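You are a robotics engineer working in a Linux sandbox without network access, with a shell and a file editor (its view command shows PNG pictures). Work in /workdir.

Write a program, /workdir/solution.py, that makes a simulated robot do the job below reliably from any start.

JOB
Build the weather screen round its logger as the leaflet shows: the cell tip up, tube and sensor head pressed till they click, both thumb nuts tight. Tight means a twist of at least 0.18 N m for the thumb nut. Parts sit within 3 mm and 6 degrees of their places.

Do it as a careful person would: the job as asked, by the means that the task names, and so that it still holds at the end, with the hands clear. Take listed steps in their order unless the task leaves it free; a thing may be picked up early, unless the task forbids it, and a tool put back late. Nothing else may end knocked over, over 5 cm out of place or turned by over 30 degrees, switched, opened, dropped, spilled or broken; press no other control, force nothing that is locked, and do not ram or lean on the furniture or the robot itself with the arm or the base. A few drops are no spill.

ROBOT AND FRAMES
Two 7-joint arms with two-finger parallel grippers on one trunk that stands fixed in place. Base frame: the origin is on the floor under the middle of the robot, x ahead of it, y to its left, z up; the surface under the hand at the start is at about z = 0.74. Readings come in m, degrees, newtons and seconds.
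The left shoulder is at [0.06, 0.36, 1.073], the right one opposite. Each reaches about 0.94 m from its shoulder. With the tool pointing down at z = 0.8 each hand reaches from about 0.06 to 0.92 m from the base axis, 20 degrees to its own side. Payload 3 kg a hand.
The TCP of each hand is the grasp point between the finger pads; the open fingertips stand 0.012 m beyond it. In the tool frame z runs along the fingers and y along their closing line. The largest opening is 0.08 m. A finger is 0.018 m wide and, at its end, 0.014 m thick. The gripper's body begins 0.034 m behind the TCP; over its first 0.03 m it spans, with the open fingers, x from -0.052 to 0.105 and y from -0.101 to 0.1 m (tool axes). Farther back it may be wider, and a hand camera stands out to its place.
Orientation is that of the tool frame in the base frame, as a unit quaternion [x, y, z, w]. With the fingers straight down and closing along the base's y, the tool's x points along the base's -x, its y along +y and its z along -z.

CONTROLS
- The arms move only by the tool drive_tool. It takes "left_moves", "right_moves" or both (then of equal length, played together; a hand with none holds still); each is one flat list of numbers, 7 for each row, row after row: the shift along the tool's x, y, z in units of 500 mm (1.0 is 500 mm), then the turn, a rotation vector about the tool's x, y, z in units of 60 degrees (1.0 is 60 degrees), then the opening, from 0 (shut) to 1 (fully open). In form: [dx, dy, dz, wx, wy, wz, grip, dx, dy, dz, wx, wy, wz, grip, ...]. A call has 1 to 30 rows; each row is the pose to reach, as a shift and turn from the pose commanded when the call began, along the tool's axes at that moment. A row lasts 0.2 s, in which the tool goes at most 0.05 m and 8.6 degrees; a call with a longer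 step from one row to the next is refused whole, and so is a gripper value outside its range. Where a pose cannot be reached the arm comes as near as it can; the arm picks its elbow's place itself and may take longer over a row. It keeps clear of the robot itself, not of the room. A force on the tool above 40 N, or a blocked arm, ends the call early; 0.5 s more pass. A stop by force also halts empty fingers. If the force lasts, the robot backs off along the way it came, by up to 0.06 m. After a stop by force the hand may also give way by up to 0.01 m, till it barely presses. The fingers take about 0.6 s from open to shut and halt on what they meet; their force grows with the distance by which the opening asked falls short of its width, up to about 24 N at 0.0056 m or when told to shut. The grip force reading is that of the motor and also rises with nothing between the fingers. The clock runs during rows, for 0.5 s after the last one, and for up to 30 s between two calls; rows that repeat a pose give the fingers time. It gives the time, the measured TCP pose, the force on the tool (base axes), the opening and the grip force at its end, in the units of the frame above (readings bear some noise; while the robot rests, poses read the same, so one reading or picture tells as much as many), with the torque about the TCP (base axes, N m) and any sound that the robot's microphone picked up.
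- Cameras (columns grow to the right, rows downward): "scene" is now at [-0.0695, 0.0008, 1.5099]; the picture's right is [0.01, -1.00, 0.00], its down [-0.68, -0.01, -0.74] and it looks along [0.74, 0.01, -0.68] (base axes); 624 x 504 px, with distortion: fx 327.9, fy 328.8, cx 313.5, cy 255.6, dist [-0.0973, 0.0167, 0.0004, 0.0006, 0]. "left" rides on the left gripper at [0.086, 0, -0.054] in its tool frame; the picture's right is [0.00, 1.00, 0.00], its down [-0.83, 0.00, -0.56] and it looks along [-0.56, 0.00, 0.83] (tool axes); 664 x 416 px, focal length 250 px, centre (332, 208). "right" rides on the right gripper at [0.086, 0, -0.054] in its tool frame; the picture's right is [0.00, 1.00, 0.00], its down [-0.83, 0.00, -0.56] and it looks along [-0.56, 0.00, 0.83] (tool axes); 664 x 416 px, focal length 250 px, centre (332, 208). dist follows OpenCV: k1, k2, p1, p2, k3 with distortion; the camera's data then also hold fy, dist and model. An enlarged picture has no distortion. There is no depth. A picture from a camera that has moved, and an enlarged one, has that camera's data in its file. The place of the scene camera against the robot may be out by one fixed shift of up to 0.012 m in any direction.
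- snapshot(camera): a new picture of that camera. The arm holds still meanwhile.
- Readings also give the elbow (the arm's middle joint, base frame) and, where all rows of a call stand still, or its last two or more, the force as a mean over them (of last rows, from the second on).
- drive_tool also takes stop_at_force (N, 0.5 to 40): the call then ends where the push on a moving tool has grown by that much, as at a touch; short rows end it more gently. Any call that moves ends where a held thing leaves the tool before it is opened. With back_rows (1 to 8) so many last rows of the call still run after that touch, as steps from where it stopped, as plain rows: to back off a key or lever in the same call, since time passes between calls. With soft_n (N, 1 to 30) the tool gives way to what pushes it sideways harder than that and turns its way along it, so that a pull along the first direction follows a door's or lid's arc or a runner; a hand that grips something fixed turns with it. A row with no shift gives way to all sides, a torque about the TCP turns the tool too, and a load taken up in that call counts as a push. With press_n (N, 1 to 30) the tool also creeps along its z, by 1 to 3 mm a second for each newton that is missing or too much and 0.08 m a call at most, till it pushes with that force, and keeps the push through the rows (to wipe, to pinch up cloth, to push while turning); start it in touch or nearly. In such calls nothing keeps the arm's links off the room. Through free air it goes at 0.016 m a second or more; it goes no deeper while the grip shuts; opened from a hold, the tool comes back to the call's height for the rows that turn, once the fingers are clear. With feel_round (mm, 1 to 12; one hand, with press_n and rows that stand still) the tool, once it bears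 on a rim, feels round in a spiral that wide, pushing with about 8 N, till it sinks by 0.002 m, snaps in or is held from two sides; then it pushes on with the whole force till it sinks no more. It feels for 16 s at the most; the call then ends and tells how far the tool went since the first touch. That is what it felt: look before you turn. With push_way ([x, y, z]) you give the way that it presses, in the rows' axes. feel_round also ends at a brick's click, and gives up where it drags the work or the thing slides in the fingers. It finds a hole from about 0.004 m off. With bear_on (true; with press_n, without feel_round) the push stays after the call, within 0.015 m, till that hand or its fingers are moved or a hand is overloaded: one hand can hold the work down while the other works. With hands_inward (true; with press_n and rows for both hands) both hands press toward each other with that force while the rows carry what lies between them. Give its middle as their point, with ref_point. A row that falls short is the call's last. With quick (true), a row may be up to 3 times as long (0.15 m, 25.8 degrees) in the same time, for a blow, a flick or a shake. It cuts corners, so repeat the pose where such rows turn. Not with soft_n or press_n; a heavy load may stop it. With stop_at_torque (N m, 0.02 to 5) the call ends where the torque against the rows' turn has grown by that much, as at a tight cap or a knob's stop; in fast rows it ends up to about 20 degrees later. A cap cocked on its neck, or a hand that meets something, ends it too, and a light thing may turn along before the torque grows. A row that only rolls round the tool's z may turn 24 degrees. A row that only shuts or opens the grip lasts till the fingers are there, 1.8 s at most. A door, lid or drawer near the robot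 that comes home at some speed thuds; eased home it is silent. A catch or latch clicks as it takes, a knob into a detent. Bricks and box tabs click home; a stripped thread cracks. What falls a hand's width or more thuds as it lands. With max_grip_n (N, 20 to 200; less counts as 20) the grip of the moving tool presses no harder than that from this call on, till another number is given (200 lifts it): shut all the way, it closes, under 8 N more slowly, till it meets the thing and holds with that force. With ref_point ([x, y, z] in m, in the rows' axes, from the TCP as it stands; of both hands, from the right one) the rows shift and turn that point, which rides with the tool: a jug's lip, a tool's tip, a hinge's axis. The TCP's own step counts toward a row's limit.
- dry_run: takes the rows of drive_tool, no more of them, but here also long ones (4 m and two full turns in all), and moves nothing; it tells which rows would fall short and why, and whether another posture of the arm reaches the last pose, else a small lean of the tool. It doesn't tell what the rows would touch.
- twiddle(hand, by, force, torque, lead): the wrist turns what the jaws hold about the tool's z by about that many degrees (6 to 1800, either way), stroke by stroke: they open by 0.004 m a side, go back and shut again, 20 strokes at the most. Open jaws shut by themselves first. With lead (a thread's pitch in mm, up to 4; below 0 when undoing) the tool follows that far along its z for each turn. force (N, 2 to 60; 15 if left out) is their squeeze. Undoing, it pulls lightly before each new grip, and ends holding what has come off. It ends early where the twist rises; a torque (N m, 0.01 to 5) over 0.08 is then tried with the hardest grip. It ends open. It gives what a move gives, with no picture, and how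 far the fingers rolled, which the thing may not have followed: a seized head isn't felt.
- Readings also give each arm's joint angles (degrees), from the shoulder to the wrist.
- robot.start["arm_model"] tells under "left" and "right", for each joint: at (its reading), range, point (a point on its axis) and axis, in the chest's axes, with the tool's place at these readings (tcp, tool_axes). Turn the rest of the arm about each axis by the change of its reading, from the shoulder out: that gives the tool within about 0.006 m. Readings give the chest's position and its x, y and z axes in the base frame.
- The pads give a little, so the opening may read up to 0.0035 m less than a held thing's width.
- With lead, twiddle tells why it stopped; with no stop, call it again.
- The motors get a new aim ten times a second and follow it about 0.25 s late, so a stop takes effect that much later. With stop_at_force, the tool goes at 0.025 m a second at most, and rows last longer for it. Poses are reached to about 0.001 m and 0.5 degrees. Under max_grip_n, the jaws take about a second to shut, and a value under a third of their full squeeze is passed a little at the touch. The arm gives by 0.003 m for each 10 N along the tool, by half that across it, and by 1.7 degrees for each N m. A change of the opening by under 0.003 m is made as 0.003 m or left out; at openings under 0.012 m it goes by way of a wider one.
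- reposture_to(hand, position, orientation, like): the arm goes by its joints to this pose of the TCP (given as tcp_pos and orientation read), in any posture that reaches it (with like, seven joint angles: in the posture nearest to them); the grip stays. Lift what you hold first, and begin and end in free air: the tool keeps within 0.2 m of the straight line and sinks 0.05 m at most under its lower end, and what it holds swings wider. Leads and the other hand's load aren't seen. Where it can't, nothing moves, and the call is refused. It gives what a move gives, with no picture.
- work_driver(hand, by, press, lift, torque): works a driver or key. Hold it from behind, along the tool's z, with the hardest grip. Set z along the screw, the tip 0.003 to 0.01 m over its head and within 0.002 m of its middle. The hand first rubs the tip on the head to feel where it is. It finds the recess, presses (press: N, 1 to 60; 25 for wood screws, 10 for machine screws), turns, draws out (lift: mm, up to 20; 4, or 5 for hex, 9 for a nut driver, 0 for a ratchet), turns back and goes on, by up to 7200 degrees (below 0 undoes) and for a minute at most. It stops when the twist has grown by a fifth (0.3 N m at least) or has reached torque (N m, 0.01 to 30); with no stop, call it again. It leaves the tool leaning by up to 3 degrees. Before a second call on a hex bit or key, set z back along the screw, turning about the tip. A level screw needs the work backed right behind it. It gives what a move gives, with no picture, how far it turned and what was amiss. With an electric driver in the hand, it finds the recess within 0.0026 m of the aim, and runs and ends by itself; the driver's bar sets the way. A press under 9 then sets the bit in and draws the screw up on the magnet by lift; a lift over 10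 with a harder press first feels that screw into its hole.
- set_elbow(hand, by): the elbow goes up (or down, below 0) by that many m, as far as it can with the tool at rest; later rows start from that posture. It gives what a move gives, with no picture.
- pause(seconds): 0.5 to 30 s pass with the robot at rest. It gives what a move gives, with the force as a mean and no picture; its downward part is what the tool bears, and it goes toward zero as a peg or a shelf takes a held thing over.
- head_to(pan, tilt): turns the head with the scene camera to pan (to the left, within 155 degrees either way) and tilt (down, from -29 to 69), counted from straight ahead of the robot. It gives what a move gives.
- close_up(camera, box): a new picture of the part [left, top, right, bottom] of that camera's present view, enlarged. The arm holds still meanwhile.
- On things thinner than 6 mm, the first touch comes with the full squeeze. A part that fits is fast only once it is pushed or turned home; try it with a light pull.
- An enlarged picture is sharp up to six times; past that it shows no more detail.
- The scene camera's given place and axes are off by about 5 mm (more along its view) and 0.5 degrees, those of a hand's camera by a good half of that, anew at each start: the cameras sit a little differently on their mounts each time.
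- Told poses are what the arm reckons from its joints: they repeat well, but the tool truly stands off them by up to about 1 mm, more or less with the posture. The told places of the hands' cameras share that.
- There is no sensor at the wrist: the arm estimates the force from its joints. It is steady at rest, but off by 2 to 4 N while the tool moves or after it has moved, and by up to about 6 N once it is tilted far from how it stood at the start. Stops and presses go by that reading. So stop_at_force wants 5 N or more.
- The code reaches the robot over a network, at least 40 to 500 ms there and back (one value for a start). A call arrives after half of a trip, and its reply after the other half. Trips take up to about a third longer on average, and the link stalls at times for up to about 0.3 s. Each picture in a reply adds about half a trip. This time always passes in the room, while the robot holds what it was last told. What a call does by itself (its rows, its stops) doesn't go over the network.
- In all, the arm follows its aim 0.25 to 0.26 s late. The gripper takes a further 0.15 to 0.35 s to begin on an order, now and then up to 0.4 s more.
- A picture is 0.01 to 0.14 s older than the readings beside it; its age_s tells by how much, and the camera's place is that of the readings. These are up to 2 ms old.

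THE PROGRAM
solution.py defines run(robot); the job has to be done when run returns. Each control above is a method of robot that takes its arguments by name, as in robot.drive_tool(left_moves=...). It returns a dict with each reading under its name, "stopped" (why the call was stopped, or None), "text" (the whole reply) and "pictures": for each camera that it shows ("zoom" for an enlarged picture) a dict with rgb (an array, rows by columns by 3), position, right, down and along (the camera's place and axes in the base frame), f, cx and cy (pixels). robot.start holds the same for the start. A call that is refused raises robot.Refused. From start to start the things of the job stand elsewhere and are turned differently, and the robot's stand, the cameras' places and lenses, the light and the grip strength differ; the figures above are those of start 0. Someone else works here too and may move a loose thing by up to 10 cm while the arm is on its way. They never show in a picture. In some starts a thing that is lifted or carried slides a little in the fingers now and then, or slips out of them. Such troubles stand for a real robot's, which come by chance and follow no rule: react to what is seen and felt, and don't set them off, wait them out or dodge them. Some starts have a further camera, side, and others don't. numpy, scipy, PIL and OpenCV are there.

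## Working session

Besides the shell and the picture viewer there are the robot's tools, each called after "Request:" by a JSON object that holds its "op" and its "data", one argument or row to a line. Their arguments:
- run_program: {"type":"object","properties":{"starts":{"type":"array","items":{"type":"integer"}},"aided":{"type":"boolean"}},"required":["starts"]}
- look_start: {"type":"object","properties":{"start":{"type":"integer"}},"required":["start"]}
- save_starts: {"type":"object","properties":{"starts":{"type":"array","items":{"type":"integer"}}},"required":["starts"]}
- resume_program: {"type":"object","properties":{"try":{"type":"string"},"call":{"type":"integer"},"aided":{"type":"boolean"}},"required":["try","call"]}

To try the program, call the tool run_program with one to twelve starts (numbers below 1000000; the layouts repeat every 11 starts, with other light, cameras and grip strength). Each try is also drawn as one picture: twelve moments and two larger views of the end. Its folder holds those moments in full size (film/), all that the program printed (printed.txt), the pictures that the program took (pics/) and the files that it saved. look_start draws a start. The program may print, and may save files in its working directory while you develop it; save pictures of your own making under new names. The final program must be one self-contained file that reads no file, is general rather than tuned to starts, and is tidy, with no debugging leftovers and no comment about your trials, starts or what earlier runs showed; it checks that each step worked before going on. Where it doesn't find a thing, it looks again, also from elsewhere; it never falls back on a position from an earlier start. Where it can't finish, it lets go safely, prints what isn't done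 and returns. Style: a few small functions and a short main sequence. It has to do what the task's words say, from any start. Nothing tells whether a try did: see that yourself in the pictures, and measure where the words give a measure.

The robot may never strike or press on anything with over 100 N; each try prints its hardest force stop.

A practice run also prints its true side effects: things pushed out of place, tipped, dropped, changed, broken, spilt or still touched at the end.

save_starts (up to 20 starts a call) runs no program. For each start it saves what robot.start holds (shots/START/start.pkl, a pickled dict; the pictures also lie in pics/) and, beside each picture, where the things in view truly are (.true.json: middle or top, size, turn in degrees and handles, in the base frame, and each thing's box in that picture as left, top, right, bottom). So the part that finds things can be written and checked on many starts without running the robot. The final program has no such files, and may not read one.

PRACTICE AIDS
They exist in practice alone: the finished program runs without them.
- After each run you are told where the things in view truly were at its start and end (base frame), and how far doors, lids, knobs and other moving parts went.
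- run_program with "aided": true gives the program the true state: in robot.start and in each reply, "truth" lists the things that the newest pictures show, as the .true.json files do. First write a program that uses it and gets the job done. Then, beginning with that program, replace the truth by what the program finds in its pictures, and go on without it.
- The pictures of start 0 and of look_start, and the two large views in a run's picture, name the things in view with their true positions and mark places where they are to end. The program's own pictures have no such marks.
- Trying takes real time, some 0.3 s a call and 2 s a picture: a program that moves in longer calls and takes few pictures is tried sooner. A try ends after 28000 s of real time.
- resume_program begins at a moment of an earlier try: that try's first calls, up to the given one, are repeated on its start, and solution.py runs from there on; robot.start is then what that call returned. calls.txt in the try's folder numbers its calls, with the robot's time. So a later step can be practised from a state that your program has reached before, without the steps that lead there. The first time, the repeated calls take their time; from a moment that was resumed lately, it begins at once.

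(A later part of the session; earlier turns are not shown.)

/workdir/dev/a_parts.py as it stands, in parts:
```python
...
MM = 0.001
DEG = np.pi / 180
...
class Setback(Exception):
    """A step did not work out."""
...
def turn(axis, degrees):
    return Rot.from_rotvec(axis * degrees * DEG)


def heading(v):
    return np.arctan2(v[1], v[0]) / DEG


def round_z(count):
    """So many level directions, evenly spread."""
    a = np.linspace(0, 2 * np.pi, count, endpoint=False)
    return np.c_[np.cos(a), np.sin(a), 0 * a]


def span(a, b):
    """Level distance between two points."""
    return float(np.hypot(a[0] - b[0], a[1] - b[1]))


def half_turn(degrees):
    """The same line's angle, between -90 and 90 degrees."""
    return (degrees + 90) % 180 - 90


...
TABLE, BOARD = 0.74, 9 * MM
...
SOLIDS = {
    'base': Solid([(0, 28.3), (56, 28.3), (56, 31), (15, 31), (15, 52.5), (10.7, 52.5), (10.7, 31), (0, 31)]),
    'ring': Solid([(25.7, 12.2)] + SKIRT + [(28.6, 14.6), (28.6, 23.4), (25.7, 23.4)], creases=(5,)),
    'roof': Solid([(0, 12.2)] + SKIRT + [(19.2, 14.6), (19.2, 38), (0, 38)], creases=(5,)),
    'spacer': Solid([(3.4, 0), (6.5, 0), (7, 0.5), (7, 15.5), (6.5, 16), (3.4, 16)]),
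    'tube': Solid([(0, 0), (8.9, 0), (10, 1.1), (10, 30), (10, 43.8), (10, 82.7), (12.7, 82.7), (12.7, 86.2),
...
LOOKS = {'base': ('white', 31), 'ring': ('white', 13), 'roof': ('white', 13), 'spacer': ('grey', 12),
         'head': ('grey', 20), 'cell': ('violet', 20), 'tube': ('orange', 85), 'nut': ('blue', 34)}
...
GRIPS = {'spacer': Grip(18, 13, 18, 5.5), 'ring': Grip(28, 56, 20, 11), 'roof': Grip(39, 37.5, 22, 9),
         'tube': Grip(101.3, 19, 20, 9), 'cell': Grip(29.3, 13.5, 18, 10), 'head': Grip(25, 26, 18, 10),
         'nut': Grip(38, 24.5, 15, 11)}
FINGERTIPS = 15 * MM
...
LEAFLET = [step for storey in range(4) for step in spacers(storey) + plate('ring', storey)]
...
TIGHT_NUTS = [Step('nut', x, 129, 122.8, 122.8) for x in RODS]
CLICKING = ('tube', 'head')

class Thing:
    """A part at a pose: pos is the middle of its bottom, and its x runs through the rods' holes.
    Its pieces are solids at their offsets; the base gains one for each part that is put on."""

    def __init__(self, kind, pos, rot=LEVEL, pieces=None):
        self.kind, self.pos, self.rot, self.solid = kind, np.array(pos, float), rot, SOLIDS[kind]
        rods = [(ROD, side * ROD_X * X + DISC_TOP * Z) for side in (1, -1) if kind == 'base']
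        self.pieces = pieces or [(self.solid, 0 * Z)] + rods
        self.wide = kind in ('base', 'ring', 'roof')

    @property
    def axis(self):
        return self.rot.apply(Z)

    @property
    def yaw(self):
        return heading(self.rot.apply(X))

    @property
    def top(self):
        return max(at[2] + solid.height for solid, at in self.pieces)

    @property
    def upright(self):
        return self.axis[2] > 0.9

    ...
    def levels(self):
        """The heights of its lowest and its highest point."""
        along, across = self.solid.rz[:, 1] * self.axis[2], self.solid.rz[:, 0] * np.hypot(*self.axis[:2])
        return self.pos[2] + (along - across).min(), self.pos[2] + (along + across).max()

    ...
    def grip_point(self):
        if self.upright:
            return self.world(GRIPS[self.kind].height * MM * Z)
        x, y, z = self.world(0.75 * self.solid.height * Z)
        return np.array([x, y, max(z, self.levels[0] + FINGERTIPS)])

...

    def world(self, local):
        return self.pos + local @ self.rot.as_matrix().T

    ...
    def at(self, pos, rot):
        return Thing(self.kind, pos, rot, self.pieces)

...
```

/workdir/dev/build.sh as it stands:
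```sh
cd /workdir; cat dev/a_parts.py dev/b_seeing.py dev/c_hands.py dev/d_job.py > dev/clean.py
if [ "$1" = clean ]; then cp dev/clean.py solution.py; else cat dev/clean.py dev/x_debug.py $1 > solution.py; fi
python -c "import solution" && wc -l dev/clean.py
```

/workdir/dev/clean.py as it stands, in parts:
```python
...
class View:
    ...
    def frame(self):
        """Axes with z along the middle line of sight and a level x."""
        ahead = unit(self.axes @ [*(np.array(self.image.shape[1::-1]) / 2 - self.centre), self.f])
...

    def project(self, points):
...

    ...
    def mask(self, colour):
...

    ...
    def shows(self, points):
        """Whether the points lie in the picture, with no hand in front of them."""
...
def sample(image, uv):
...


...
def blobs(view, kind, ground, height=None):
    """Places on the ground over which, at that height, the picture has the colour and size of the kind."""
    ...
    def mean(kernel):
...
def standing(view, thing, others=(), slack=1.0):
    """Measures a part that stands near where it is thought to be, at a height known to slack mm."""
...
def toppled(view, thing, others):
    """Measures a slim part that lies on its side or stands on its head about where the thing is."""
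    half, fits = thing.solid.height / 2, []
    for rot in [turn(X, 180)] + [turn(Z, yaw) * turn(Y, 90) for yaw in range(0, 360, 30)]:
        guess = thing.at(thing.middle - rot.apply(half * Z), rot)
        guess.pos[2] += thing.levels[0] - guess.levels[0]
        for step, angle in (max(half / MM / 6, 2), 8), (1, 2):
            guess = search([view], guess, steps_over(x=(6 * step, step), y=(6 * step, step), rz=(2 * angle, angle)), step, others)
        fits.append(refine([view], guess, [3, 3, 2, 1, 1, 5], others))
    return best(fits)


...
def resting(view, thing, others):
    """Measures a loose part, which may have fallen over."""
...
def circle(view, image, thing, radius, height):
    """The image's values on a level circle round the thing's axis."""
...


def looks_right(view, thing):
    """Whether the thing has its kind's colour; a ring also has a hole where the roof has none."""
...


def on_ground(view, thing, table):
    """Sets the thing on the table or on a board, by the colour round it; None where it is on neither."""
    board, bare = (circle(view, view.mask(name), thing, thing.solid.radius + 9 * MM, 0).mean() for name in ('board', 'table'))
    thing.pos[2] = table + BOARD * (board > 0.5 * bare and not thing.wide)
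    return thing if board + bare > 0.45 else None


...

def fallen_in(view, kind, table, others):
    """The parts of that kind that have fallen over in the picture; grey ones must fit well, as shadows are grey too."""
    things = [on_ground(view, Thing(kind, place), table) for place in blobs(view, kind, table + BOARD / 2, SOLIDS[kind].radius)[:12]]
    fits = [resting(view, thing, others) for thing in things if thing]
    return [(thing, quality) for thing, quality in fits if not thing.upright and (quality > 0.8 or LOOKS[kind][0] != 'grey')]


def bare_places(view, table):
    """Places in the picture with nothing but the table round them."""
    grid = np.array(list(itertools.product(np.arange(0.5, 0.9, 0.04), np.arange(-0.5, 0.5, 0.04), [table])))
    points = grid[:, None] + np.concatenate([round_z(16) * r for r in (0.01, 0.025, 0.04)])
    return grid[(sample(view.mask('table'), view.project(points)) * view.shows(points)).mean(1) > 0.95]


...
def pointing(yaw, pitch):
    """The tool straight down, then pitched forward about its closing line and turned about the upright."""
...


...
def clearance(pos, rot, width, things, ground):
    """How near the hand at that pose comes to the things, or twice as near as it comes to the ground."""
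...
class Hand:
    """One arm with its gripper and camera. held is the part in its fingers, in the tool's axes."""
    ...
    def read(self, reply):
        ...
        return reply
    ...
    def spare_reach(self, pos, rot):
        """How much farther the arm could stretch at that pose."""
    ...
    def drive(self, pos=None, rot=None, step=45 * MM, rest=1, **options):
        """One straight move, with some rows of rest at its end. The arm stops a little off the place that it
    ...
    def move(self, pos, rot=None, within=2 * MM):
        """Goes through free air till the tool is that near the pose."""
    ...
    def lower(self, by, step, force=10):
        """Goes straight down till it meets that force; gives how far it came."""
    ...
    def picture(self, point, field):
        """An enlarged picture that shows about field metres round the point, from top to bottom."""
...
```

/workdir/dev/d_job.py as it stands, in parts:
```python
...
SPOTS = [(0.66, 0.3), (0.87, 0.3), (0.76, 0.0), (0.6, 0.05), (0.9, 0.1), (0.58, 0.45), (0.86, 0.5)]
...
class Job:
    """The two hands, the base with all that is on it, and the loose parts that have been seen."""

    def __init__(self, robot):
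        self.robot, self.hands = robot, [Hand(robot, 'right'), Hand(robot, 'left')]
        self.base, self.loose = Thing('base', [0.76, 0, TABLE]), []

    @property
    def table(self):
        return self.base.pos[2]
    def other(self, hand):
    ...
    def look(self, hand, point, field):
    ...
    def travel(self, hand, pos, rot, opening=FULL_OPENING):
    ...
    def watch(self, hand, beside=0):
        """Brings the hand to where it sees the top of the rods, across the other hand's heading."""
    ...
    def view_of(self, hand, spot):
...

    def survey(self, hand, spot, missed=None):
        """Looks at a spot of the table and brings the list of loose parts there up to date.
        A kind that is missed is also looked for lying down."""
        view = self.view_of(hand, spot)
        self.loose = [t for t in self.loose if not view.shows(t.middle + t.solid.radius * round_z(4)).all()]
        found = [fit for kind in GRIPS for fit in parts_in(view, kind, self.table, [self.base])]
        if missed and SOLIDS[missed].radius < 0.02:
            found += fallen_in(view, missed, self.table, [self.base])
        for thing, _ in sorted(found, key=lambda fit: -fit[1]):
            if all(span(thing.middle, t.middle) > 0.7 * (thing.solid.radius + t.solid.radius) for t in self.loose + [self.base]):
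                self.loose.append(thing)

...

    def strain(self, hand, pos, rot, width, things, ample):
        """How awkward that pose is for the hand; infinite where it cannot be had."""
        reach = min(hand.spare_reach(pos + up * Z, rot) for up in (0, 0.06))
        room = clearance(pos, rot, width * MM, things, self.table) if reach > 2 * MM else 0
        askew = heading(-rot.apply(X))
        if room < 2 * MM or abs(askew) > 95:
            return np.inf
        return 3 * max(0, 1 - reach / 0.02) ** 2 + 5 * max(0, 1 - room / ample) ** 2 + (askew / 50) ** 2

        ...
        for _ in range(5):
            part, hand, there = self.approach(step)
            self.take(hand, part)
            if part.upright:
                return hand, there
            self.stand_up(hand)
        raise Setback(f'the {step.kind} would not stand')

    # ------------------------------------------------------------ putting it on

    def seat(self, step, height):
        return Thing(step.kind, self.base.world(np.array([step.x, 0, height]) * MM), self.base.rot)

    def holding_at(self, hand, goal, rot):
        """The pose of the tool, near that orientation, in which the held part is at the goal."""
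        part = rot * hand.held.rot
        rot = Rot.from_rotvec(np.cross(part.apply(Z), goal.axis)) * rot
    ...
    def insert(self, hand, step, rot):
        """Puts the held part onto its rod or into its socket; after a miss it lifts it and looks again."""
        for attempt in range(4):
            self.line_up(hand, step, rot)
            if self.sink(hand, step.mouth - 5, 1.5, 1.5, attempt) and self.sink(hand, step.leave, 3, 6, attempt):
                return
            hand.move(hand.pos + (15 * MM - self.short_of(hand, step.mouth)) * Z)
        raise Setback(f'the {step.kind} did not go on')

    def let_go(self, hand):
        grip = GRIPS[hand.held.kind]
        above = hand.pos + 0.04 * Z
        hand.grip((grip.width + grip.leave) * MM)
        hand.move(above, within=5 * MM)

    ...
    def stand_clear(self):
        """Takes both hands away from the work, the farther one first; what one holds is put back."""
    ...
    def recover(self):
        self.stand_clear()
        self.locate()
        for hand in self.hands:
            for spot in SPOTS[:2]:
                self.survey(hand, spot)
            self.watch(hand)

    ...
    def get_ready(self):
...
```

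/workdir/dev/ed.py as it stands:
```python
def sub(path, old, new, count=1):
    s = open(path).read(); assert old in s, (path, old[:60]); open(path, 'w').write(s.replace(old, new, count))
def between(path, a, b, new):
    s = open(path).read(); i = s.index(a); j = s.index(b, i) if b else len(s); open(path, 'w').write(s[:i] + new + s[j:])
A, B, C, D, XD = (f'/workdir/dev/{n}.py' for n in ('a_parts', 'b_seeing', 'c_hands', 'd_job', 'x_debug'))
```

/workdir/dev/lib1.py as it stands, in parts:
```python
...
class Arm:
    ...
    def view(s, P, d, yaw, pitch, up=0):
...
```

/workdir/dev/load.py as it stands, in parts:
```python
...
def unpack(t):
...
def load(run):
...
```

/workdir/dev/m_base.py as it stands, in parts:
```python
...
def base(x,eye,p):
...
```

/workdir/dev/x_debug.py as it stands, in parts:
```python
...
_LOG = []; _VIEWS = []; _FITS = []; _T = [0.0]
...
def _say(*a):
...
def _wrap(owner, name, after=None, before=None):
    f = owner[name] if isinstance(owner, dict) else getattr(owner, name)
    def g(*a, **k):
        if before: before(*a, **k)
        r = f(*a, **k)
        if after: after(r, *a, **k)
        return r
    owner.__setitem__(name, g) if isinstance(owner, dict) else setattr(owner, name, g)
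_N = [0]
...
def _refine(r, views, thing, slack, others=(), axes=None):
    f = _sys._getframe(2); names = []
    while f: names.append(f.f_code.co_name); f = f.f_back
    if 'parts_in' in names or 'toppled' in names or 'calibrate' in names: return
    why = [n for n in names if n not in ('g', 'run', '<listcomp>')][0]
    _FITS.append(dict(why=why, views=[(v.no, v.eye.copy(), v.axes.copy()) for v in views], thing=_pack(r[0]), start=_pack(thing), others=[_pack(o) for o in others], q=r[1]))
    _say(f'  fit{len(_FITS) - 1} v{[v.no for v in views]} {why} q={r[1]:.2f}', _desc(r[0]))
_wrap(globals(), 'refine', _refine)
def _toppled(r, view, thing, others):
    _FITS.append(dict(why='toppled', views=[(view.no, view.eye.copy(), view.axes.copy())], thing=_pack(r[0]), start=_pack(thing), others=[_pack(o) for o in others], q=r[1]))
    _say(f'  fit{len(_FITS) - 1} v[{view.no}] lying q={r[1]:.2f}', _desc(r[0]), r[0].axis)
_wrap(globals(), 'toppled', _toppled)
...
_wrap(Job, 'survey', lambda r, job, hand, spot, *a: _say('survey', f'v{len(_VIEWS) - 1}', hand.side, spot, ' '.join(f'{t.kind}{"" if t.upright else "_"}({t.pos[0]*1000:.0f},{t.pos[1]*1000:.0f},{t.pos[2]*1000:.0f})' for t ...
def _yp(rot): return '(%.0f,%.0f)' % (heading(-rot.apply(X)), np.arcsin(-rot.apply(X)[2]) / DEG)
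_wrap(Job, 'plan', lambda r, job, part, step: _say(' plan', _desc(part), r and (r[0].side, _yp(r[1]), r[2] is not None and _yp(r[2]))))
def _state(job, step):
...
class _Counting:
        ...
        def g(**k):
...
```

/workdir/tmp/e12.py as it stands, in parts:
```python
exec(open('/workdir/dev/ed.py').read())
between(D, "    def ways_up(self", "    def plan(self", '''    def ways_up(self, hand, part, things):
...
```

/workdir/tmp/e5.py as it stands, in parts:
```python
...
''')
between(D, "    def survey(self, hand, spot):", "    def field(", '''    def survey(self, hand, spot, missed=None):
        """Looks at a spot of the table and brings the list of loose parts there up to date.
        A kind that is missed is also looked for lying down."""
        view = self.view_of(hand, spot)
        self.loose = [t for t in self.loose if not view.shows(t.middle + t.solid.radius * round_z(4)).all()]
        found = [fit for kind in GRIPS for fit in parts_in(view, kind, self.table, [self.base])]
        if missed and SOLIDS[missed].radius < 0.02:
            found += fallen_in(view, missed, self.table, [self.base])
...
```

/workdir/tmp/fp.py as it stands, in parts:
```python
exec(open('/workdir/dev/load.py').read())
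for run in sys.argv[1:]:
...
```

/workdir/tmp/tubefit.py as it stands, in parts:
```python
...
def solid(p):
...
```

```bash
cd /workdir && python - <<'EOF'
exec(open('dev/ed.py').read())
between(A, "    @property\n    def levels(self):", "    @property\n    def pivot", '''    @property
    def middle(self):
        return self.world(self.solid.height / 2 * Z)

''')
sub(A, "    def world(self, local):", '''    def extent(self, way):
        """The least and the most that its points measure along that direction."""
        r, z = self.solid.rz.T
        along, across = (self.pos + np.outer(z, self.axis)) @ way, r * np.linalg.norm(np.cross(self.axis, way))
        return (along - across).min(), (along + across).max()

    def grasp(self, rot):
        """Where the TCP goes, and how wide the fingers open, to take it with the tool turned so."""
        grip, closing = GRIPS[self.kind], rot.apply(Y)
        if self.upright:
            return self.world(grip.height * MM * Z), (grip.width + grip.take) * MM
        point, (low, high) = self.world(0.75 * self.solid.height * Z), self.extent(closing)
        point += closing * ((low + high) / 2 - point @ closing)
        point[2] = max(point[2], self.extent(Z)[0] + FINGERTIPS)
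        return point, high - low + 12 * MM

    def world(self, local):''')
s = open(B).read().replace('.levels[0]', '.extent(Z)[0]'); open(B, 'w').write(s)
between(B, "def fallen_in(", "def bare_places", '''def stands_out(view, thing):
    """Whether the thing has its kind's colour and what lies round it has not."""
    radii = np.array([0.6 * thing.solid.radius, 1.3 * np.hypot(thing.solid.radius, thing.solid.height / 2)])
    points = thing.middle + view.frame.apply(round_z(24)) * radii[:, None, None]
    inside, outside = sample(view.mask(LOOKS[thing.kind][0]), view.project(points)).mean(1)
    return inside - outside > 0.65


def fallen_in(view, kind, table, others):
    """The parts of that kind that have fallen over in the picture. Shadows and gaps are grey too,
    so grey parts have to fit better."""
    places = blobs(view, kind, table + BOARD / 2, SOLIDS[kind].radius)[:12]
    fits = [resting(view, thing, others) for thing in on_ground(view, kind, places, table)]
    return [(thing, quality) for thing, quality in fits if not thing.upright
            and (LOOKS[kind][0] != 'grey' or quality > 0.75 and stands_out(view, thing))]


''')
between(B, "def on_ground(", "def stands_out", '''def on_ground(view, kind, places, table):
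    """Things of that kind at those places, on the table or on a board by the colour round them."""
    for place in places:
        thing = Thing(kind, place)
        board, bare = (circle(view, view.mask(name), thing, thing.solid.radius + 9 * MM, 0).mean()
                       for name in ('board', 'table'))
        thing.pos[2] = table + BOARD * (board > 0.5 * bare and not thing.wide)
        if board + bare > 0.45:
            yield thing


def parts_in(view, kind, table, others):
    """The parts of that kind that stand in the picture."""
    places = blobs(view, kind, table + BOARD / 2)[:30]
    fits = [standing(view, thing, others) for thing in on_ground(view, kind, places, table)]
    return [(thing, quality) for thing, quality in fits
            if quality > (0.45 if kind == 'tube' else 0.6) and looks_right(view, thing)]


''')
between(D, "    def strain(self", "    # ------------------------------------------------------------ putting it on", '''    def strain(self, hand, rot, pos, opening, things, ample=8 * MM):
        """How awkward that pose is for the hand; infinite where it cannot be had."""
        reach = min(hand.spare_reach(pos + up * Z, rot) for up in (0, 0.06))
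        askew = heading(-rot.apply(X))
        room = clearance(pos, rot, opening, things, self.table) if reach > 2 * MM and abs(askew) < 95 else 0
        if room < 2 * MM:
            return np.inf
        return 3 * max(0, 1 - reach / 0.02) ** 2 + 5 * max(0, 1 - room / ample) ** 2 + (askew / 50) ** 2

    def ways_on(self, hand, part, step, things):
        """Ways to take a standing part and put it on, as (cost, orientation at the part, at the base)."""
        grip, yaws = GRIPS[part.kind], np.arange(-80, 81, 8)
        leave = self.seat(step, step.leave + grip.height).pos, (grip.width + grip.leave) * MM
        for pitch in range(10, 41, 5):
            here = [pointing(yaw, pitch) for yaw in yaws]
            there = [pointing(half_turn(yaw + self.base.yaw - part.yaw), pitch) for yaw in yaws] if part.wide else here
            first = [self.strain(hand, rot, *part.grasp(rot), things, 16 * MM) for rot in here]
            second = [self.strain(hand, rot, *leave, [self.base], 6 * MM) for rot in there]
            for i in range(len(yaws)):
                j = i if part.wide else np.argmin(second)
                yield first[i] + second[j] + ((pitch - 15) / 20) ** 2, here[i], there[j]

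    def ways_up(self, hand, part, things):
        """Ways to take a fallen part, best those from which the hand can pitch it farthest toward upright.
        A short one that is hemmed in may be taken askew or by its ends."""
        asides = (0, 12, -12, 24, -24, 90, 78, 102) if part.solid.height < 0.04 else (0,)
        for aside, (back, last), pitch in itertools.product(asides, [(0, 25), (180, -42)], range(-42, 23, 8)):
            rot = pointing(heading(part.axis) + aside + back, pitch)
            gain = np.sin(abs(last - pitch) * DEG) * (aside < 45) - abs(np.sin(2 * aside * DEG)) / 2
            yield self.strain(hand, rot, *part.grasp(rot), things) - 30 * gain, rot, None

    def plan(self, part, step):
        """The hand for this part and how it is turned at the part and at the base, or None."""
        if any(span(part.middle, snag.middle) < 8 * MM for snag in self.snags):
            return None
        things = [t for t in self.loose if t is not part] + self.snags + [self.base]
        for hand in sorted(self.hands, key=lambda h: span(h.shoulder, part.pos)):
            ways = self.ways_on(hand, part, step, things) if part.upright else self.ways_up(hand, part, things)
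            cost, here, there = min(ways, key=lambda way: way[0])
            if cost < np.inf:
                return hand, here, there

    def choose(self, step):
        """A part for this step that can be taken, if possible one that stands; looks round if none is known."""
        for spot, hand in [(None, None)] + list(itertools.product(SPOTS, self.hands)):
            if spot:
                self.watch(self.other(hand))
                self.survey(hand, spot, step.kind)
            for part in sorted(self.loose, key=lambda t: (not t.upright, span(t.pos, self.base.pos))):
                plan = part.kind == step.kind and self.plan(part, step)
                if plan:
                    return part, *plan
        raise Setback(f'no {step.kind} was found within reach')

    def field(self, thing):
        return max(thing.solid.height + 45 * MM, 2.2 * thing.solid.radius)

    def approach(self, step):
        """Brings a hand to just over a part, and looks again till that stays where it was seen."""
        for _ in range(8):
            part, hand, here, there = self.choose(step)
            self.watch(self.other(hand), heading(-there.apply(X)) if part.upright else 0)
            if hand.wound:
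                self.watch(hand)
            point, opening = part.grasp(here)
            self.travel(hand, np.r_[point[:2], part.extent(Z)[1] + 24 * MM], here, opening)
            self.loose.remove(part)
            seen, quality = resting(self.look(hand, part.middle, self.field(part)), part, self.loose + [self.base])
            turned = abs(half_turn(seen.yaw - part.yaw)) > 4 if part.wide else seen.axis @ part.axis < 0.99
            if quality < 0.5:
                self.snags.append(part)
                self.survey(hand, part.pos[:2] * [1, hand.sign], step.kind)
            elif turned or span(seen.pivot, part.pivot) > 7 * MM:
                self.loose.append(seen)
            else:
                return seen, hand, there
        raise Setback(f'the {step.kind} did not stay where it was seen')

    def take(self, hand, part):
        """Grips the part and lifts it. Where the fingers meet something unseen, that is noted as a snag."""
        point, opening = part.grasp(hand.rot)
        hand.move(np.r_[point[:2], hand.pos[2] - 4 * MM], within=1.1 * MM)
        way = hand.pos[2] - point[2]
        if hand.lower(way if part.upright else way + 4 * MM, 3 * MM) < way - 3 * MM:
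            finger = hand.rot.apply(Y) * (opening / 2 + 7 * MM)
            self.snags += [Thing('spacer', point - FINGERTIPS * Z + side * finger) for side in (1, -1)]
            raise Setback(f'the fingers met something on the way down to the {part.kind}')
        hand.grip(0)
        widths = np.array([GRIPS[part.kind].width * MM] + [part.solid.height - MM] * (not part.upright))
        if abs(hand.width - widths).min() > 3 * MM:
            hand.grip(opening)
            raise Setback(f'the fingers did not close on the {part.kind}')
        hand.part, self.source = part, (hand.pos, hand.rot)
        hand.drive(hand.pos + 0.03 * Z, step=8 * MM, rest=0)

    def set_down(self, hand, pos, rot):
        self.travel(hand, pos + 15 * MM * Z, rot)
        hand.lower(22 * MM, 1.5 * MM)
        self.let_go(hand)

    def stand_up(self, hand):
        """Turns the held part as near to upright as the hand can, and lets it settle on the bare table."""
        places, ways = bare_places(self.view_of(hand, (0.64, 0.15)), self.table), []
        places = sorted(places, key=lambda place: span(place, hand.shoulder))[:30:3]
        for place, yaw, pitch in itertools.product(places, range(-90, 91, 30), range(-70, 56, 5)):
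            rot = pointing(yaw, pitch)
            part = hand.held.at(rot.apply(hand.held.pos), rot * hand.held.rot)
            pos = place + max(-part.extent(Z)[0], FINGERTIPS) * Z
            cost = self.strain(hand, rot, pos, hand.width + 10 * MM, self.loose + [self.base])
            ways.append((cost - 100 * part.axis[2] + 6 * abs(part.axis[1]), pos, rot))
        cost, pos, rot = min(ways, key=lambda way: way[0], default=(np.inf, None, None))
        if cost == np.inf:
            raise Setback('there is no room on the table')
        self.set_down(hand, pos, rot)
        self.survey(hand, pos[:2] * [1, hand.sign], part.kind)

    def fetch(self, step):
        """Takes a part for this step, after standing it up if need be; gives the hand and its way at the base."""
        for _ in range(6):
            part, hand, there = self.approach(step)
            self.take(hand, part)
            if part.upright:
                return hand, there
            self.stand_up(hand)
        raise Setback(f'the {step.kind} would not stand')

''')
sub(D, """        grip = GRIPS[hand.held.kind]
        above = hand.pos + 0.04 * Z
        hand.grip((grip.width + grip.leave) * MM)
""", """        above = hand.pos + 0.04 * Z
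        hand.grip(hand.width + GRIPS[hand.held.kind].leave * MM)
""")
sub(D, '''    """The two hands, the base with all that is on it, and the loose parts that have been seen."""''',
'''    """The two hands, the base with all that is on it, the loose parts that have been seen, and the snags
    of the present step: things that the fingers met, or that turned out to be no part."""''')
sub(D, "self.base, self.loose = Thing('base', [0.76, 0, TABLE]), []", "self.base, self.loose, self.snags = Thing('base', [0.76, 0, TABLE]), [], []")
EOF
grep -n "levels\|grip_point" dev/[a-d]_*.py dev/x_debug.py; grep -h "sight: shift" runs/034_start5[689]/log.txt | awk '{print $NF}' | sort -n | uniq -c | tr '\n' ' '
```

```text
     30 12.2       2 12.6       1 12.8       2 12.9       1 13.0       1 13.3       3 18.4       1 18.7      10 23.8       2 24.1       1 25.7       2 25.8       1 37.4       1 37.6       1 37.7       4 55.4       2 55.8       2 56.1       3 56.2       1 56.4 
```

```bash
cd /workdir && python - <<'EOF'
exec(open('dev/ed.py').read())
sub(D, """        above = hand.pos + 0.04 * Z
        hand.grip(hand.width + GRIPS[hand.held.kind].leave * MM)
""", """        grip, above = GRIPS[hand.held.kind], hand.pos + 0.04 * Z
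        hand.grip(max(hand.width, grip.width * MM) + grip.leave * MM)
""")
sub(D, "for side in (1, -1)]\n            raise Setback(f'the fingers met", "for side in (1, -1)\n                           if not part.upright]\n            raise Setback(f'the fingers met")
sub(D, "Where the fingers meet something unseen, that is noted as a snag.", "What the fingers meet beside a fallen one is noted as a snag.")
sub(D, "        raise Setback(f'no {step.kind} was found within reach')", "        self.snags.clear()\n        raise Setback(f'no {step.kind} was found within reach')")
sub(D, "        for attempt in range(4):\n            try:\n                if attempt:", "        self.snags.clear()\n        for attempt in range(5):\n            try:\n                if attempt:")
sub(XD, "r[2] is not None and _yp(r[2]))))", "r[2] is not None and _yp(r[2]))) if r or len(_LOG) < 3000 else 0)")
sub(XD, "if 'parts_in' in names or", "if 'parts_in' in names or 'fallen_in' in names or")
sub(XD, "def _toppled(r, view, thing, others):\n", "def _toppled(r, view, thing, others):\n    if r[1] < 0.55: return\n")
sub(XD, "    owner.__setitem__", "    g.__name__ = name\n    owner.__setitem__")
EOF
cat > tmp/mc.py <<'EOF'
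exec(open('/workdir/dev/load.py').read())
L = load('034_start57'); st = L['states'][389]
job = Job.__new__(Job); job.base = unpack(st['base']); job.loose = [unpack(t) for t in st['loose']]; job.snags = []
job.hands = []
for side in ('right', 'left'):
    h = Hand.__new__(Hand); h.side = side; h.sign = 1 if side == 'left' else -1; h.shoulder = np.array([0.06, 0.36 * h.sign, 1.073]); job.hands.append(h)
def yp(rot): return '(%.0f,%.0f)' % (heading(-rot.apply(X)), np.arcsin(-rot.apply(X)[2]) / DEG)
def lying(x, y, yaw):
    rot = turn(Z, yaw) * turn(Y, 90); return Thing('spacer', np.array([x, y, job.table + 0.007]) - rot.apply(Z) * 0.008, rot)
t0 = time.time(); p = job.plan(lying(0.9063, -0.2675, 135), LEAFLET[16]); print(p and yp(p[1]), time.time() - t0)
rng = np.random.default_rng(0)
for x in np.arange(0.98, 0.54, -0.03):
    row = ''
    for y in np.arange(0.2, -0.6, -0.03):
        if any(span(t.pos, (x, y)) < t.solid.radius + 0.004 for t in job.loose + [job.base]): row += '#'; continue
        t = lying(x, y, rng.uniform(0, 360)); p = job.plan(t, LEAFLET[16])
        row += '-' if not p else 'E' if abs(p[1].apply(Y) @ t.axis) > 0.7 else 'a' if abs(p[1].apply(Y) @ t.axis) > 0.1 else 'o'
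    print('%.2f' % x, row)
EOF
time python tmp/mc.py
```

```text
None 0.0412144660949707
0.98 ---------------------------
0.95 ---------------------------
0.92 -------------##------------
0.89 oEo---------####--#-ooEoo-o
0.86 aEoa--------####--a-aEooooo
0.83 oooa--------####oa#Eooooooo
0.80 oooaE--##---####oaooooooaoo
0.77 ooooE-####--aaooooooooooooo
0.74 oooaE-####-aaoooooooooooooo
0.71 ooooa-####-aooooooaoooooooo
0.68 oooaoa----oEooooooooooooooo
0.65 ooooaooEEoooaoooooooooooooo
0.62 oooooaEoaEEoooooooooooooooo
0.59 oooooooaaoooooooooooooooooo
0.56 ooooooooooooooooooooooooooo
real	0m17.131s
user	0m17.240s
sys	0m0.056s
```

```bash
cd /workdir && sed '/^rng = /,$d' tmp/mc.py > tmp/mc2.py && cat >> tmp/mc2.py <<'EOF'
h = job.hands[0]; t = lying(0.9063, -0.2675, 135)
for yaw in range(-60, 61, 10):
    out = []
    for pitch in (18, 22, 24, 26):
        rot = pointing(yaw, pitch); pos, op = t.grasp(rot)
        out.append('%5.1f/%5.1f/%5.1f' % (h.spare_reach(pos, rot) * 1000, clearance(pos, rot, op, job.loose[:2], job.table) * 1000, clearance(pos, rot, op, job.loose[2:], 0) * 1000))
    print(yaw, *out, sep='   ')
print([t.kind for t in job.loose])
EOF
python tmp/mc2.py
```

```text
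None 0.044010162353515625
-60   -31.9/  3.5/ -9.1   -28.7/  3.3/ -8.8   -27.3/  3.2/ -8.8   -26.0/  0.9/ -8.9
-50   -22.6/  3.5/-10.8   -17.7/  3.3/-10.5   -15.5/  3.2/-10.5   -13.4/  0.9/-10.6
-40   -14.5/  3.5/ -9.7    -8.2/  3.3/ -9.3    -5.3/  3.2/ -9.3    -2.6/  0.9/ -9.4
-30    -8.0/  1.9/ -7.1    -0.6/  0.7/-10.4     2.8/  0.0/-10.7     6.0/ -0.7/-10.9
-20    -3.1/ -3.8/ -2.5     5.1/ -2.3/ -5.8     8.8/ -1.7/ -4.9    12.3/ -1.1/ -3.3
-10     0.1/ -0.4/  0.1     8.7/ -1.3/ -2.9    12.6/ -1.7/ -3.5    16.3/ -2.0/ -4.1
0     1.5/  1.4/ -0.2    10.4/  0.2/ -3.0    14.4/ -0.5/ -4.6    18.1/ -1.2/ -5.6
10     1.2/  1.4/ -0.7    10.1/  0.2/ -3.0    14.1/ -0.5/ -4.6    17.8/ -1.2/ -6.2
20    -0.8/  0.1/ -1.8     7.9/  0.7/ -1.5    11.9/  1.0/ -1.3    15.5/  0.9/ -1.5
30    -4.4/ -4.4/ -1.3     3.9/ -5.4/ -1.2     7.7/ -5.8/ -1.2    11.3/ -6.2/ -1.5
40    -9.4/ -8.3/  0.4    -1.7/ -2.1/  0.4     1.8/ -5.0/  0.4     5.0/ -6.7/  0.4
50   -15.7/ -8.3/ -0.7    -9.1/ -2.1/ -0.7    -6.0/ -4.0/ -0.7    -3.1/ -4.8/ -0.7
60   -23.2/ -8.3/ -2.9   -17.9/ -6.0/ -3.0   -15.4/ -6.3/ -2.8   -13.1/ -6.6/ -2.6
['nut', 'nut', 'roof']
```

```bash
cd /workdir && python - <<'EOF'
exec(open('dev/ed.py').read())
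between(D, "    def survey(self", "        for thing, _ in sorted(found", '''    def survey(self, hand, spot):
        """Looks at a spot of the table and brings the list of loose parts there up to date."""
        view = self.view_of(hand, spot)
        self.loose = [t for t in self.loose if not view.shows(t.middle + t.solid.radius * round_z(4)).all()]
        found = [fit for kind in GRIPS for fit in parts_in(view, kind, self.table, [self.base])]
        found += [fit for kind in sorted(self.missed - WIDE) for fit in fallen_in(view, kind, self.table, [self.base])]
''')
s = open(D).read()
s = s.replace("self.survey(hand, spot, step.kind)", "self.survey(hand, spot)").replace("[1, hand.sign], step.kind)", "[1, hand.sign])").replace("[1, hand.sign], part.kind)", "[1, hand.sign])")
open(D, 'w').write(s)
sub(D, "            if spot:\n", "            if spot:\n                self.missed.add(step.kind)\n")
sub(D, "if possible one that stands; looks", "a fallen one first; looks")
sub(D, "(not t.upright, span", "(t.upright, span")
sub(D, "        self.set_down(hand, pos, rot)\n        self.survey", "        self.set_down(hand, pos, rot)\n        self.missed.add(part.kind)\n        self.survey")
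sub(D, "                if attempt:\n                    self.recover()", "                if attempt:\n                    self.missed.add(step.kind)\n                    self.recover()")
between(D, '    """The two hands, the base', "    @property\n    def table", '''    """The two hands and what is known of the table."""

    def __init__(self, robot):
        self.robot, self.hands = robot, [Hand(robot, 'right'), Hand(robot, 'left')]
        self.base = Thing('base', [0.76, 0, TABLE])
        self.loose = []  # the parts that have been seen and are not yet on the base
        self.missed = set()  # the kinds of which a part may have fallen over
        self.snags = []  # in the present step: what the fingers met, and what turned out to be no part

''')
sub(A, "self.wide = kind in ('base', 'ring', 'roof')", "self.wide = kind in WIDE")
sub(A, "CLICKING = ('tube', 'head')", "CLICKING, WIDE = {'tube', 'head'}, {'base', 'ring', 'roof'}")
sub(B, "    for rot in [turn(X, 180)] + [", "    for rot in [turn(X, 180)] * (thing.kind != 'tube') + [")
EOF
cat > dev/r4.py <<'EOF'
def _run(robot):
    job = Job(robot); job.get_ready()
    rng = np.random.default_rng(int(abs(job.base.pos[0]) * 1e7))
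    plan = job.plan; only = [False]
    job.plan = lambda part, step: None if only[0] and part.upright and any(span(part.pos, p) < 0.006 for p in home) else plan(part, step)
    k = 0
    for step in [None, None, LEAFLET[18]]:
        fit = step is None; step = step or LEAFLET[k]
        try:
            only[0] = False
            keep = job.loose; job.loose = [t for t in keep if t.upright]
            hand, rot = job.fetch(step)
            home = [t.pos for t in job.loose if t.upright]
            goal = job.seat(step, 166).pos; f = rng.uniform(-0.4, 0.6)
            pos = hand.pos + (goal - hand.pos) * [max(f, 0), max(f, 0), min(1, 1 + 2 * f)]
            hand.move(hand.pos + (pos - hand.pos) * Z); hand.move(pos); hand.grip(0.04); robot.pause(seconds=3)
            _say('DROP', step.kind, hand.pos * 1000); only[0] = True
            job.missed.add(step.kind); job.snags.clear()
            for attempt in range(3):
                try:
                    job.recover()
                    if fit: job.fit(step); job.base.pieces.append((SOLIDS[step.kind], np.array([step.x, 0, step.home]) * MM)); k += 1
                    else: job.fetch(step)
                    print('ok', step.kind, attempt); break
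                except Setback as e:
                    if any('within reach' in l for l in _LOG[-2:]): print('lost', step.kind); break
            else: print('failed', step.kind)
        except Setback: print('prep failed')
    job.stand_clear()
EOF
sh dev/build.sh dev/r4.py
```

```text
1138 dev/clean.py
```

Request:
{"op": "run_program", "data": {
  "starts": [56,58,59,60,61,64],
  "aided": true
}}

```text
start 56: the program ran to its end; ended at 821 s after 342 calls; force stops 0; side effects: none; picture: runs/035_start56/film.png
truly, at the start (base frame, m): screen base middle [0.779, -0.007, 0.808], turned -94.0 degrees; louvre ring middle [0.675, 0.17, 0.752], turned -82.0 degrees; louvre ring middle [0.659, 0.363, 0.752], turned -94.0 degrees; louvre ring middle [0.866, 0.173, 0.752], turned -73.0 degrees; louvre ring middle [0.826, 0.351, 0.752], turned -78.0 degrees; screen roof middle [0.807, -0.199, 0.759], turned -79.0 degrees; spacer middle [0.633, -0.134, 0.757], turned -94.0 degrees; spacer middle [0.63, -0.184, 0.757], turned -94.0 degrees; spacer middle [0.626, -0.234, 0.757], turned -94.0 degrees; spacer middle [0.622, -0.284, 0.757], turned -94.0 degrees; spacer middle [0.618, -0.334, 0.757], turned -94.0 degrees; spacer middle [0.683, -0.138, 0.757], turned -94.0 degrees; spacer middle [0.679, -0.188, 0.757], turned -94.0 degrees; spacer middle [0.676, -0.238, 0.757], turned -94.0 degrees; spacer middle [0.672, -0.288, 0.757], turned -94.0 degrees; spacer middle [0.668, -0.337, 0.757], turned -94.0 degrees
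truly, at the end (base frame, m): screen base middle [0.779, -0.007, 0.808], turned -94.0 degrees; louvre ring middle [0.675, 0.17, 0.752], turned -82.0 degrees; louvre ring middle [0.659, 0.363, 0.752], turned -94.0 degrees; louvre ring middle [0.866, 0.173, 0.752], turned -73.0 degrees; louvre ring middle [0.826, 0.351, 0.752], turned -78.0 degrees; screen roof middle [0.807, -0.199, 0.759], turned -79.0 degrees; spacer middle [0.666, -0.096, 0.748], turned -94.0 degrees; spacer middle [0.629, -0.185, 0.757], turned -94.0 degrees; spacer middle [0.625, -0.235, 0.757], turned -94.0 degrees; spacer middle [0.622, -0.285, 0.757], turned -94.0 degrees; spacer middle [0.618, -0.335, 0.757], turned -94.0 degrees; spacer middle [0.616, -0.068, 0.746], turned -120.0 degrees; spacer middle [0.679, -0.189, 0.757], turned -94.0 degrees; spacer middle [0.675, -0.239, 0.757], turned -94.0 degrees; spacer middle [0.672, -0.288, 0.757], turned -94.0 degrees; spacer middle [0.668, -0.338, 0.757], turned -94.0 degrees
lost spacer
failed spacer
ok nut 0
cpu 188 ['SETBACK the fingers met something on the way down to the spacer call 78', 'SETBACK the fingers met something on the way down to the spacer call 122', 'SETBACK no spacer was found within reach call 218', 'SETBACK the fingers met something on the way down to the spacer call 254', 'SETBACK the fingers met something on the way down to the spacer call 276', 'SETBACK the fingers met something on the way down to the spacer call 299']

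start 58: the program ran to its end; ended at 863 s after 365 calls; force stops 12, the hardest at 114 N; side effects: none; picture: runs/035_start58/film.png
truly, at the start (base frame, m): screen base middle [0.77, -0.018, 0.808], turned -96.0 degrees; louvre ring middle [0.649, 0.16, 0.752], turned -82.0 degrees; louvre ring middle [0.669, 0.332, 0.752], turned -102.0 degrees; louvre ring middle [0.839, 0.166, 0.752], turned -78.0 degrees; louvre ring middle [0.856, 0.367, 0.752], turned -94.0 degrees; screen roof middle [0.848, -0.204, 0.759], turned -90.0 degrees; spacer middle [0.643, -0.163, 0.757], turned -100.0 degrees; spacer middle [0.634, -0.212, 0.757], turned -100.0 degrees; spacer middle [0.625, -0.262, 0.757], turned -100.0 degrees; spacer middle [0.616, -0.311, 0.757], turned -100.0 degrees; spacer middle [0.607, -0.36, 0.757], turned -100.0 degrees; spacer middle [0.693, -0.172, 0.757], turned -100.0 degrees; spacer middle [0.684, -0.221, 0.757], turned -100.0 degrees; spacer middle [0.675, -0.271, 0.757], turned -100.0 degrees; spacer middle [0.666, -0.32, 0.757], turned -100.0 degrees; spacer middle [0.657, -0.369, 0.757], turned -100.0 degrees
truly, at the end (base frame, m): screen base middle [0.771, -0.017, 0.808], turned -96.0 degrees; louvre ring middle [0.649, 0.16, 0.752], turned -82.0 degrees; louvre ring middle [0.669, 0.332, 0.752], turned -102.0 degrees; louvre ring middle [0.839, 0.166, 0.752], turned -78.0 degrees; louvre ring middle [0.856, 0.367, 0.752], turned -94.0 degrees; screen roof middle [0.849, -0.204, 0.759], turned -90.0 degrees; spacer middle [0.664, -0.132, 0.748], turned -100.0 degrees; spacer middle [0.635, -0.212, 0.757], turned -100.0 degrees; spacer middle [0.626, -0.261, 0.757], turned -100.0 degrees; spacer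 middle [0.617, -0.311, 0.757], turned -100.0 degrees; spacer middle [0.608, -0.36, 0.757], turned -100.0 degrees; spacer middle [0.718, -0.142, 0.746], turned 169.0 degrees; spacer middle [0.684, -0.221, 0.757], turned -100.0 degrees; spacer middle [0.675, -0.27, 0.757], turned -100.0 degrees; spacer middle [0.666, -0.32, 0.757], turned -100.0 degrees; spacer middle [0.657, -0.369, 0.757], turned -100.0 degrees
lost spacer
failed spacer
lost nut
cpu 313 ['SETBACK the fingers met something on the way down to the spacer call 78', 'SETBACK the fingers met something on the way down to the spacer call 101', 'SETBACK no spacer was found within reach call 162', 'SETBACK the right hand did not get where it was sent (stopped in row 2 (right hand): the force on the tool passed its limit at 55 N (the readings are from after the stop); the commanded pose is now the measured one) call 196', 'SETBACK the right hand did not get where it was sent (stopped in row 2 (right hand): the force on the tool passed its limit at 59 N (the readings are from after the stop); the commanded pose is now the measured one) call 218', 'SETBACK the right hand did not get where it was sent (stopped in row 2 (right hand): the force on the tool passed its limit at 60 N (the readings are from after the stop); the commanded pose is now the measured one) call 241', 'SETBACK no nut was found within reach call 363']

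start 59: the program ran to its end; ended at 439 s after 236 calls; force stops 0; side effects: none; picture: runs/035_start59/film.png
truly, at the start (base frame, m): screen base middle [0.744, -0.012, 0.808], turned -79.0 degrees; louvre ring middle [0.647, 0.179, 0.752], turned -88.0 degrees; louvre ring middle [0.668, 0.364, 0.752], turned -122.0 degrees; louvre ring middle [0.835, 0.158, 0.752], turned -89.0 degrees; louvre ring middle [0.877, 0.33, 0.752], turned -103.0 degrees; screen roof middle [0.846, -0.205, 0.759], turned -105.0 degrees; spacer middle [0.625, -0.188, 0.757], turned -85.0 degrees; spacer middle [0.629, -0.238, 0.757], turned -85.0 degrees; spacer middle [0.634, -0.288, 0.757], turned -85.0 degrees; spacer middle [0.639, -0.337, 0.757], turned -85.0 degrees; spacer middle [0.643, -0.387, 0.757], turned -85.0 degrees; spacer middle [0.675, -0.183, 0.757], turned -85.0 degrees; spacer middle [0.679, -0.233, 0.757], turned -85.0 degrees; spacer middle [0.684, -0.283, 0.757], turned -85.0 degrees; spacer middle [0.688, -0.333, 0.757], turned -85.0 degrees; spacer middle [0.693, -0.383, 0.757], turned -85.0 degrees
truly, at the end (base frame, m): screen base middle [0.744, -0.012, 0.808], turned -79.0 degrees; louvre ring middle [0.647, 0.179, 0.752], turned -88.0 degrees; louvre ring middle [0.668, 0.364, 0.752], turned -122.0 degrees; louvre ring middle [0.835, 0.158, 0.752], turned -89.0 degrees; louvre ring middle [0.877, 0.33, 0.752], turned -103.0 degrees; screen roof middle [0.846, -0.205, 0.759], turned -105.0 degrees; spacer middle [0.699, -0.11, 0.748], turned -86.0 degrees; spacer middle [0.629, -0.239, 0.757], turned -84.0 degrees; spacer middle [0.634, -0.289, 0.757], turned -84.0 degrees; spacer middle [0.639, -0.339, 0.757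], turned -84.0 degrees; spacer middle [0.644, -0.389, 0.757], turned -84.0 degrees; spacer middle [0.735, 0.03, 0.779], turned 13.0 degrees; spacer middle [0.679, -0.235, 0.757], turned -84.0 degrees; spacer middle [0.684, -0.284, 0.757], turned -84.0 degrees; spacer middle [0.689, -0.334, 0.757], turned -84.0 degrees; spacer middle [0.693, -0.384, 0.757], turned -84.0 degrees
ok spacer 0
failed spacer
ok nut 0
cpu 92 ['SETBACK the fingers met something on the way down to the spacer call 150', 'SETBACK the fingers met something on the way down to the spacer call 172', 'SETBACK the fingers met something on the way down to the spacer call 194']

start 60: the program ran to its end; ended at 319 s after 178 calls; force stops 0; side effects: none; picture: runs/035_start60/film.png
truly, at the start (base frame, m): screen base middle [0.746, -0.008, 0.808], turned -89.0 degrees; louvre ring middle [0.658, 0.168, 0.752], turned -76.0 degrees; louvre ring middle [0.673, 0.34, 0.752], turned -93.0 degrees; louvre ring middle [0.84, 0.164, 0.752], turned -75.0 degrees; louvre ring middle [0.868, 0.375, 0.752], turned -79.0 degrees; screen roof middle [0.791, -0.255, 0.759], turned -90.0 degrees; spacer middle [0.617, -0.209, 0.757], turned -91.0 degrees; spacer middle [0.616, -0.259, 0.757], turned -91.0 degrees; spacer middle [0.615, -0.309, 0.757], turned -91.0 degrees; spacer middle [0.614, -0.359, 0.757], turned -91.0 degrees; spacer middle [0.613, -0.409, 0.757], turned -91.0 degrees; spacer middle [0.667, -0.21, 0.757], turned -91.0 degrees; spacer middle [0.666, -0.26, 0.757], turned -91.0 degrees; spacer middle [0.665, -0.31, 0.757], turned -91.0 degrees; spacer middle [0.664, -0.36, 0.757], turned -91.0 degrees; spacer middle [0.663, -0.41, 0.757], turned -91.0 degrees
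truly, at the end (base frame, m): screen base middle [0.746, -0.008, 0.808], turned -89.0 degrees; louvre ring middle [0.658, 0.168, 0.752], turned -76.0 degrees; louvre ring middle [0.673, 0.34, 0.752], turned -93.0 degrees; louvre ring middle [0.84, 0.164, 0.752], turned -75.0 degrees; louvre ring middle [0.868, 0.375, 0.752], turned -79.0 degrees; screen roof middle [0.791, -0.255, 0.759], turned -90.0 degrees; spacer middle [0.746, -0.051, 0.779], turned -89.0 degrees; spacer middle [0.616, -0.259, 0.757], turned -91.0 degrees; spacer middle [0.615, -0.309, 0.757], turned -91.0 degrees; spacer middle [0.614, -0.359, 0.757], turned -91.0 degrees; spacer middle [0.613, -0.409, 0.757], turned -91.0 degrees; spacer middle [0.745, 0.034, 0.779], turned -91.0 degrees; spacer middle [0.666, -0.26, 0.757], turned -91.0 degrees; spacer middle [0.665, -0.31, 0.757], turned -91.0 degrees; spacer middle [0.664, -0.36, 0.757], turned -91.0 degrees; spacer middle [0.663, -0.41, 0.757], turned -91.0 degrees
ok spacer 0
ok spacer 0
ok nut 0
cpu 57 []

start 61: the program ran to its end; ended at 552 s after 251 calls; force stops 0; side effects: none; picture: runs/035_start61/film.png
truly, at the start (base frame, m): screen base middle [0.788, -0.02, 0.808], turned -79.0 degrees; louvre ring middle [0.667, 0.161, 0.752], turned -81.0 degrees; louvre ring middle [0.666, 0.337, 0.752], turned -98.0 degrees; louvre ring middle [0.845, 0.17, 0.752], turned -70.0 degrees; louvre ring middle [0.826, 0.366, 0.752], turned -83.0 degrees; screen roof middle [0.808, -0.203, 0.759], turned -77.0 degrees; spacer middle [0.607, -0.129, 0.757], turned -88.0 degrees; spacer middle [0.609, -0.179, 0.757], turned -88.0 degrees; spacer middle [0.611, -0.229, 0.757], turned -88.0 degrees; spacer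 middle [0.613, -0.279, 0.757], turned -88.0 degrees; spacer middle [0.615, -0.329, 0.757], turned -88.0 degrees; spacer middle [0.657, -0.127, 0.757], turned -88.0 degrees; spacer middle [0.659, -0.177, 0.757], turned -88.0 degrees; spacer middle [0.661, -0.227, 0.757], turned -88.0 degrees; spacer middle [0.663, -0.277, 0.757], turned -88.0 degrees; spacer middle [0.665, -0.327, 0.757], turned -88.0 degrees
truly, at the end (base frame, m): screen base middle [0.788, -0.02, 0.808], turned -79.0 degrees; louvre ring middle [0.667, 0.161, 0.752], turned -81.0 degrees; louvre ring middle [0.666, 0.337, 0.752], turned -98.0 degrees; louvre ring middle [0.845, 0.17, 0.752], turned -70.0 degrees; louvre ring middle [0.826, 0.366, 0.752], turned -83.0 degrees; screen roof middle [0.877, -0.194, 0.759], turned -76.0 degrees; spacer middle [0.607, -0.129, 0.757], turned -88.0 degrees; spacer middle [0.609, -0.179, 0.757], turned -88.0 degrees; spacer middle [0.611, -0.229, 0.757], turned -88.0 degrees; spacer middle [0.613, -0.279, 0.757], turned -88.0 degrees; spacer middle [0.615, -0.329, 0.757], turned -88.0 degrees; spacer middle [0.734, -0.08, 0.746], turned -156.0 degrees; spacer middle [0.78, 0.023, 0.779], turned -89.0 degrees; spacer middle [0.661, -0.227, 0.757], turned -88.0 degrees; spacer middle [0.663, -0.277, 0.757], turned -88.0 degrees; spacer middle [0.665, -0.327, 0.757], turned -88.0 degrees
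lost spacer
ok spacer 0
ok nut 0
cpu 161 ['SETBACK the fingers met something on the way down to the spacer call 99', 'SETBACK no spacer was found within reach call 158']

start 64: the program ran to its end; ended at 361 s after 179 calls; force stops 0; side effects: none; picture: runs/035_start64/film.png
truly, at the start (base frame, m): screen base middle [0.754, -0.026, 0.808], turned -102.0 degrees; louvre ring middle [0.671, 0.173, 0.752], turned -92.0 degrees; louvre ring middle [0.656, 0.35, 0.752], turned -105.0 degrees; louvre ring middle [0.839, 0.171, 0.752], turned -69.0 degrees; louvre ring middle [0.85, 0.378, 0.752], turned -101.0 degrees; screen roof middle [0.913, -0.172, 0.759], turned -89.0 degrees; spacer middle [0.646, -0.2, 0.757], turned -100.0 degrees; spacer middle [0.638, -0.25, 0.757], turned -100.0 degrees; spacer middle [0.63, -0.299, 0.757], turned -100.0 degrees; spacer middle [0.621, -0.348, 0.757], turned -100.0 degrees; spacer middle [0.613, -0.398, 0.757], turned -100.0 degrees; spacer middle [0.695, -0.209, 0.757], turned -100.0 degrees; spacer middle [0.687, -0.258, 0.757], turned -100.0 degrees; spacer middle [0.679, -0.307, 0.757], turned -100.0 degrees; spacer middle [0.671, -0.357, 0.757], turned -100.0 degrees; spacer middle [0.662, -0.406, 0.757], turned -100.0 degrees
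truly, at the end (base frame, m): screen base middle [0.754, -0.026, 0.808], turned -102.0 degrees; louvre ring middle [0.671, 0.173, 0.752], turned -92.0 degrees; louvre ring middle [0.656, 0.35, 0.752], turned -105.0 degrees; louvre ring middle [0.839, 0.171, 0.752], turned -69.0 degrees; louvre ring middle [0.85, 0.378, 0.752], turned -101.0 degrees; screen roof middle [0.913, -0.172, 0.759], turned -89.0 degrees; spacer middle [0.745, -0.068, 0.779], turned -115.0 degrees; spacer middle [0.638, -0.25, 0.757], turned -100.0 degrees; spacer middle [0.63, -0.299, 0.757], turned -100.0 degrees; spacer middle [0.621, -0.348, 0.757], turned -100.0 degrees; spacer middle [0.613, -0.398, 0.757], turned -100.0 degrees; spacer middle [0.763, 0.016, 0.779], turned -92.0 degrees; spacer middle [0.687, -0.258, 0.757], turned -100.0 degrees; spacer middle [0.679, -0.307, 0.757], turned -100.0 degrees; spacer middle [0.671, -0.357, 0.757], turned -100.0 degrees; spacer middle [0.662, -0.406, 0.757], turned -100.0 degrees
ok spacer 0
ok spacer 0
ok nut 0
cpu 60 []
```

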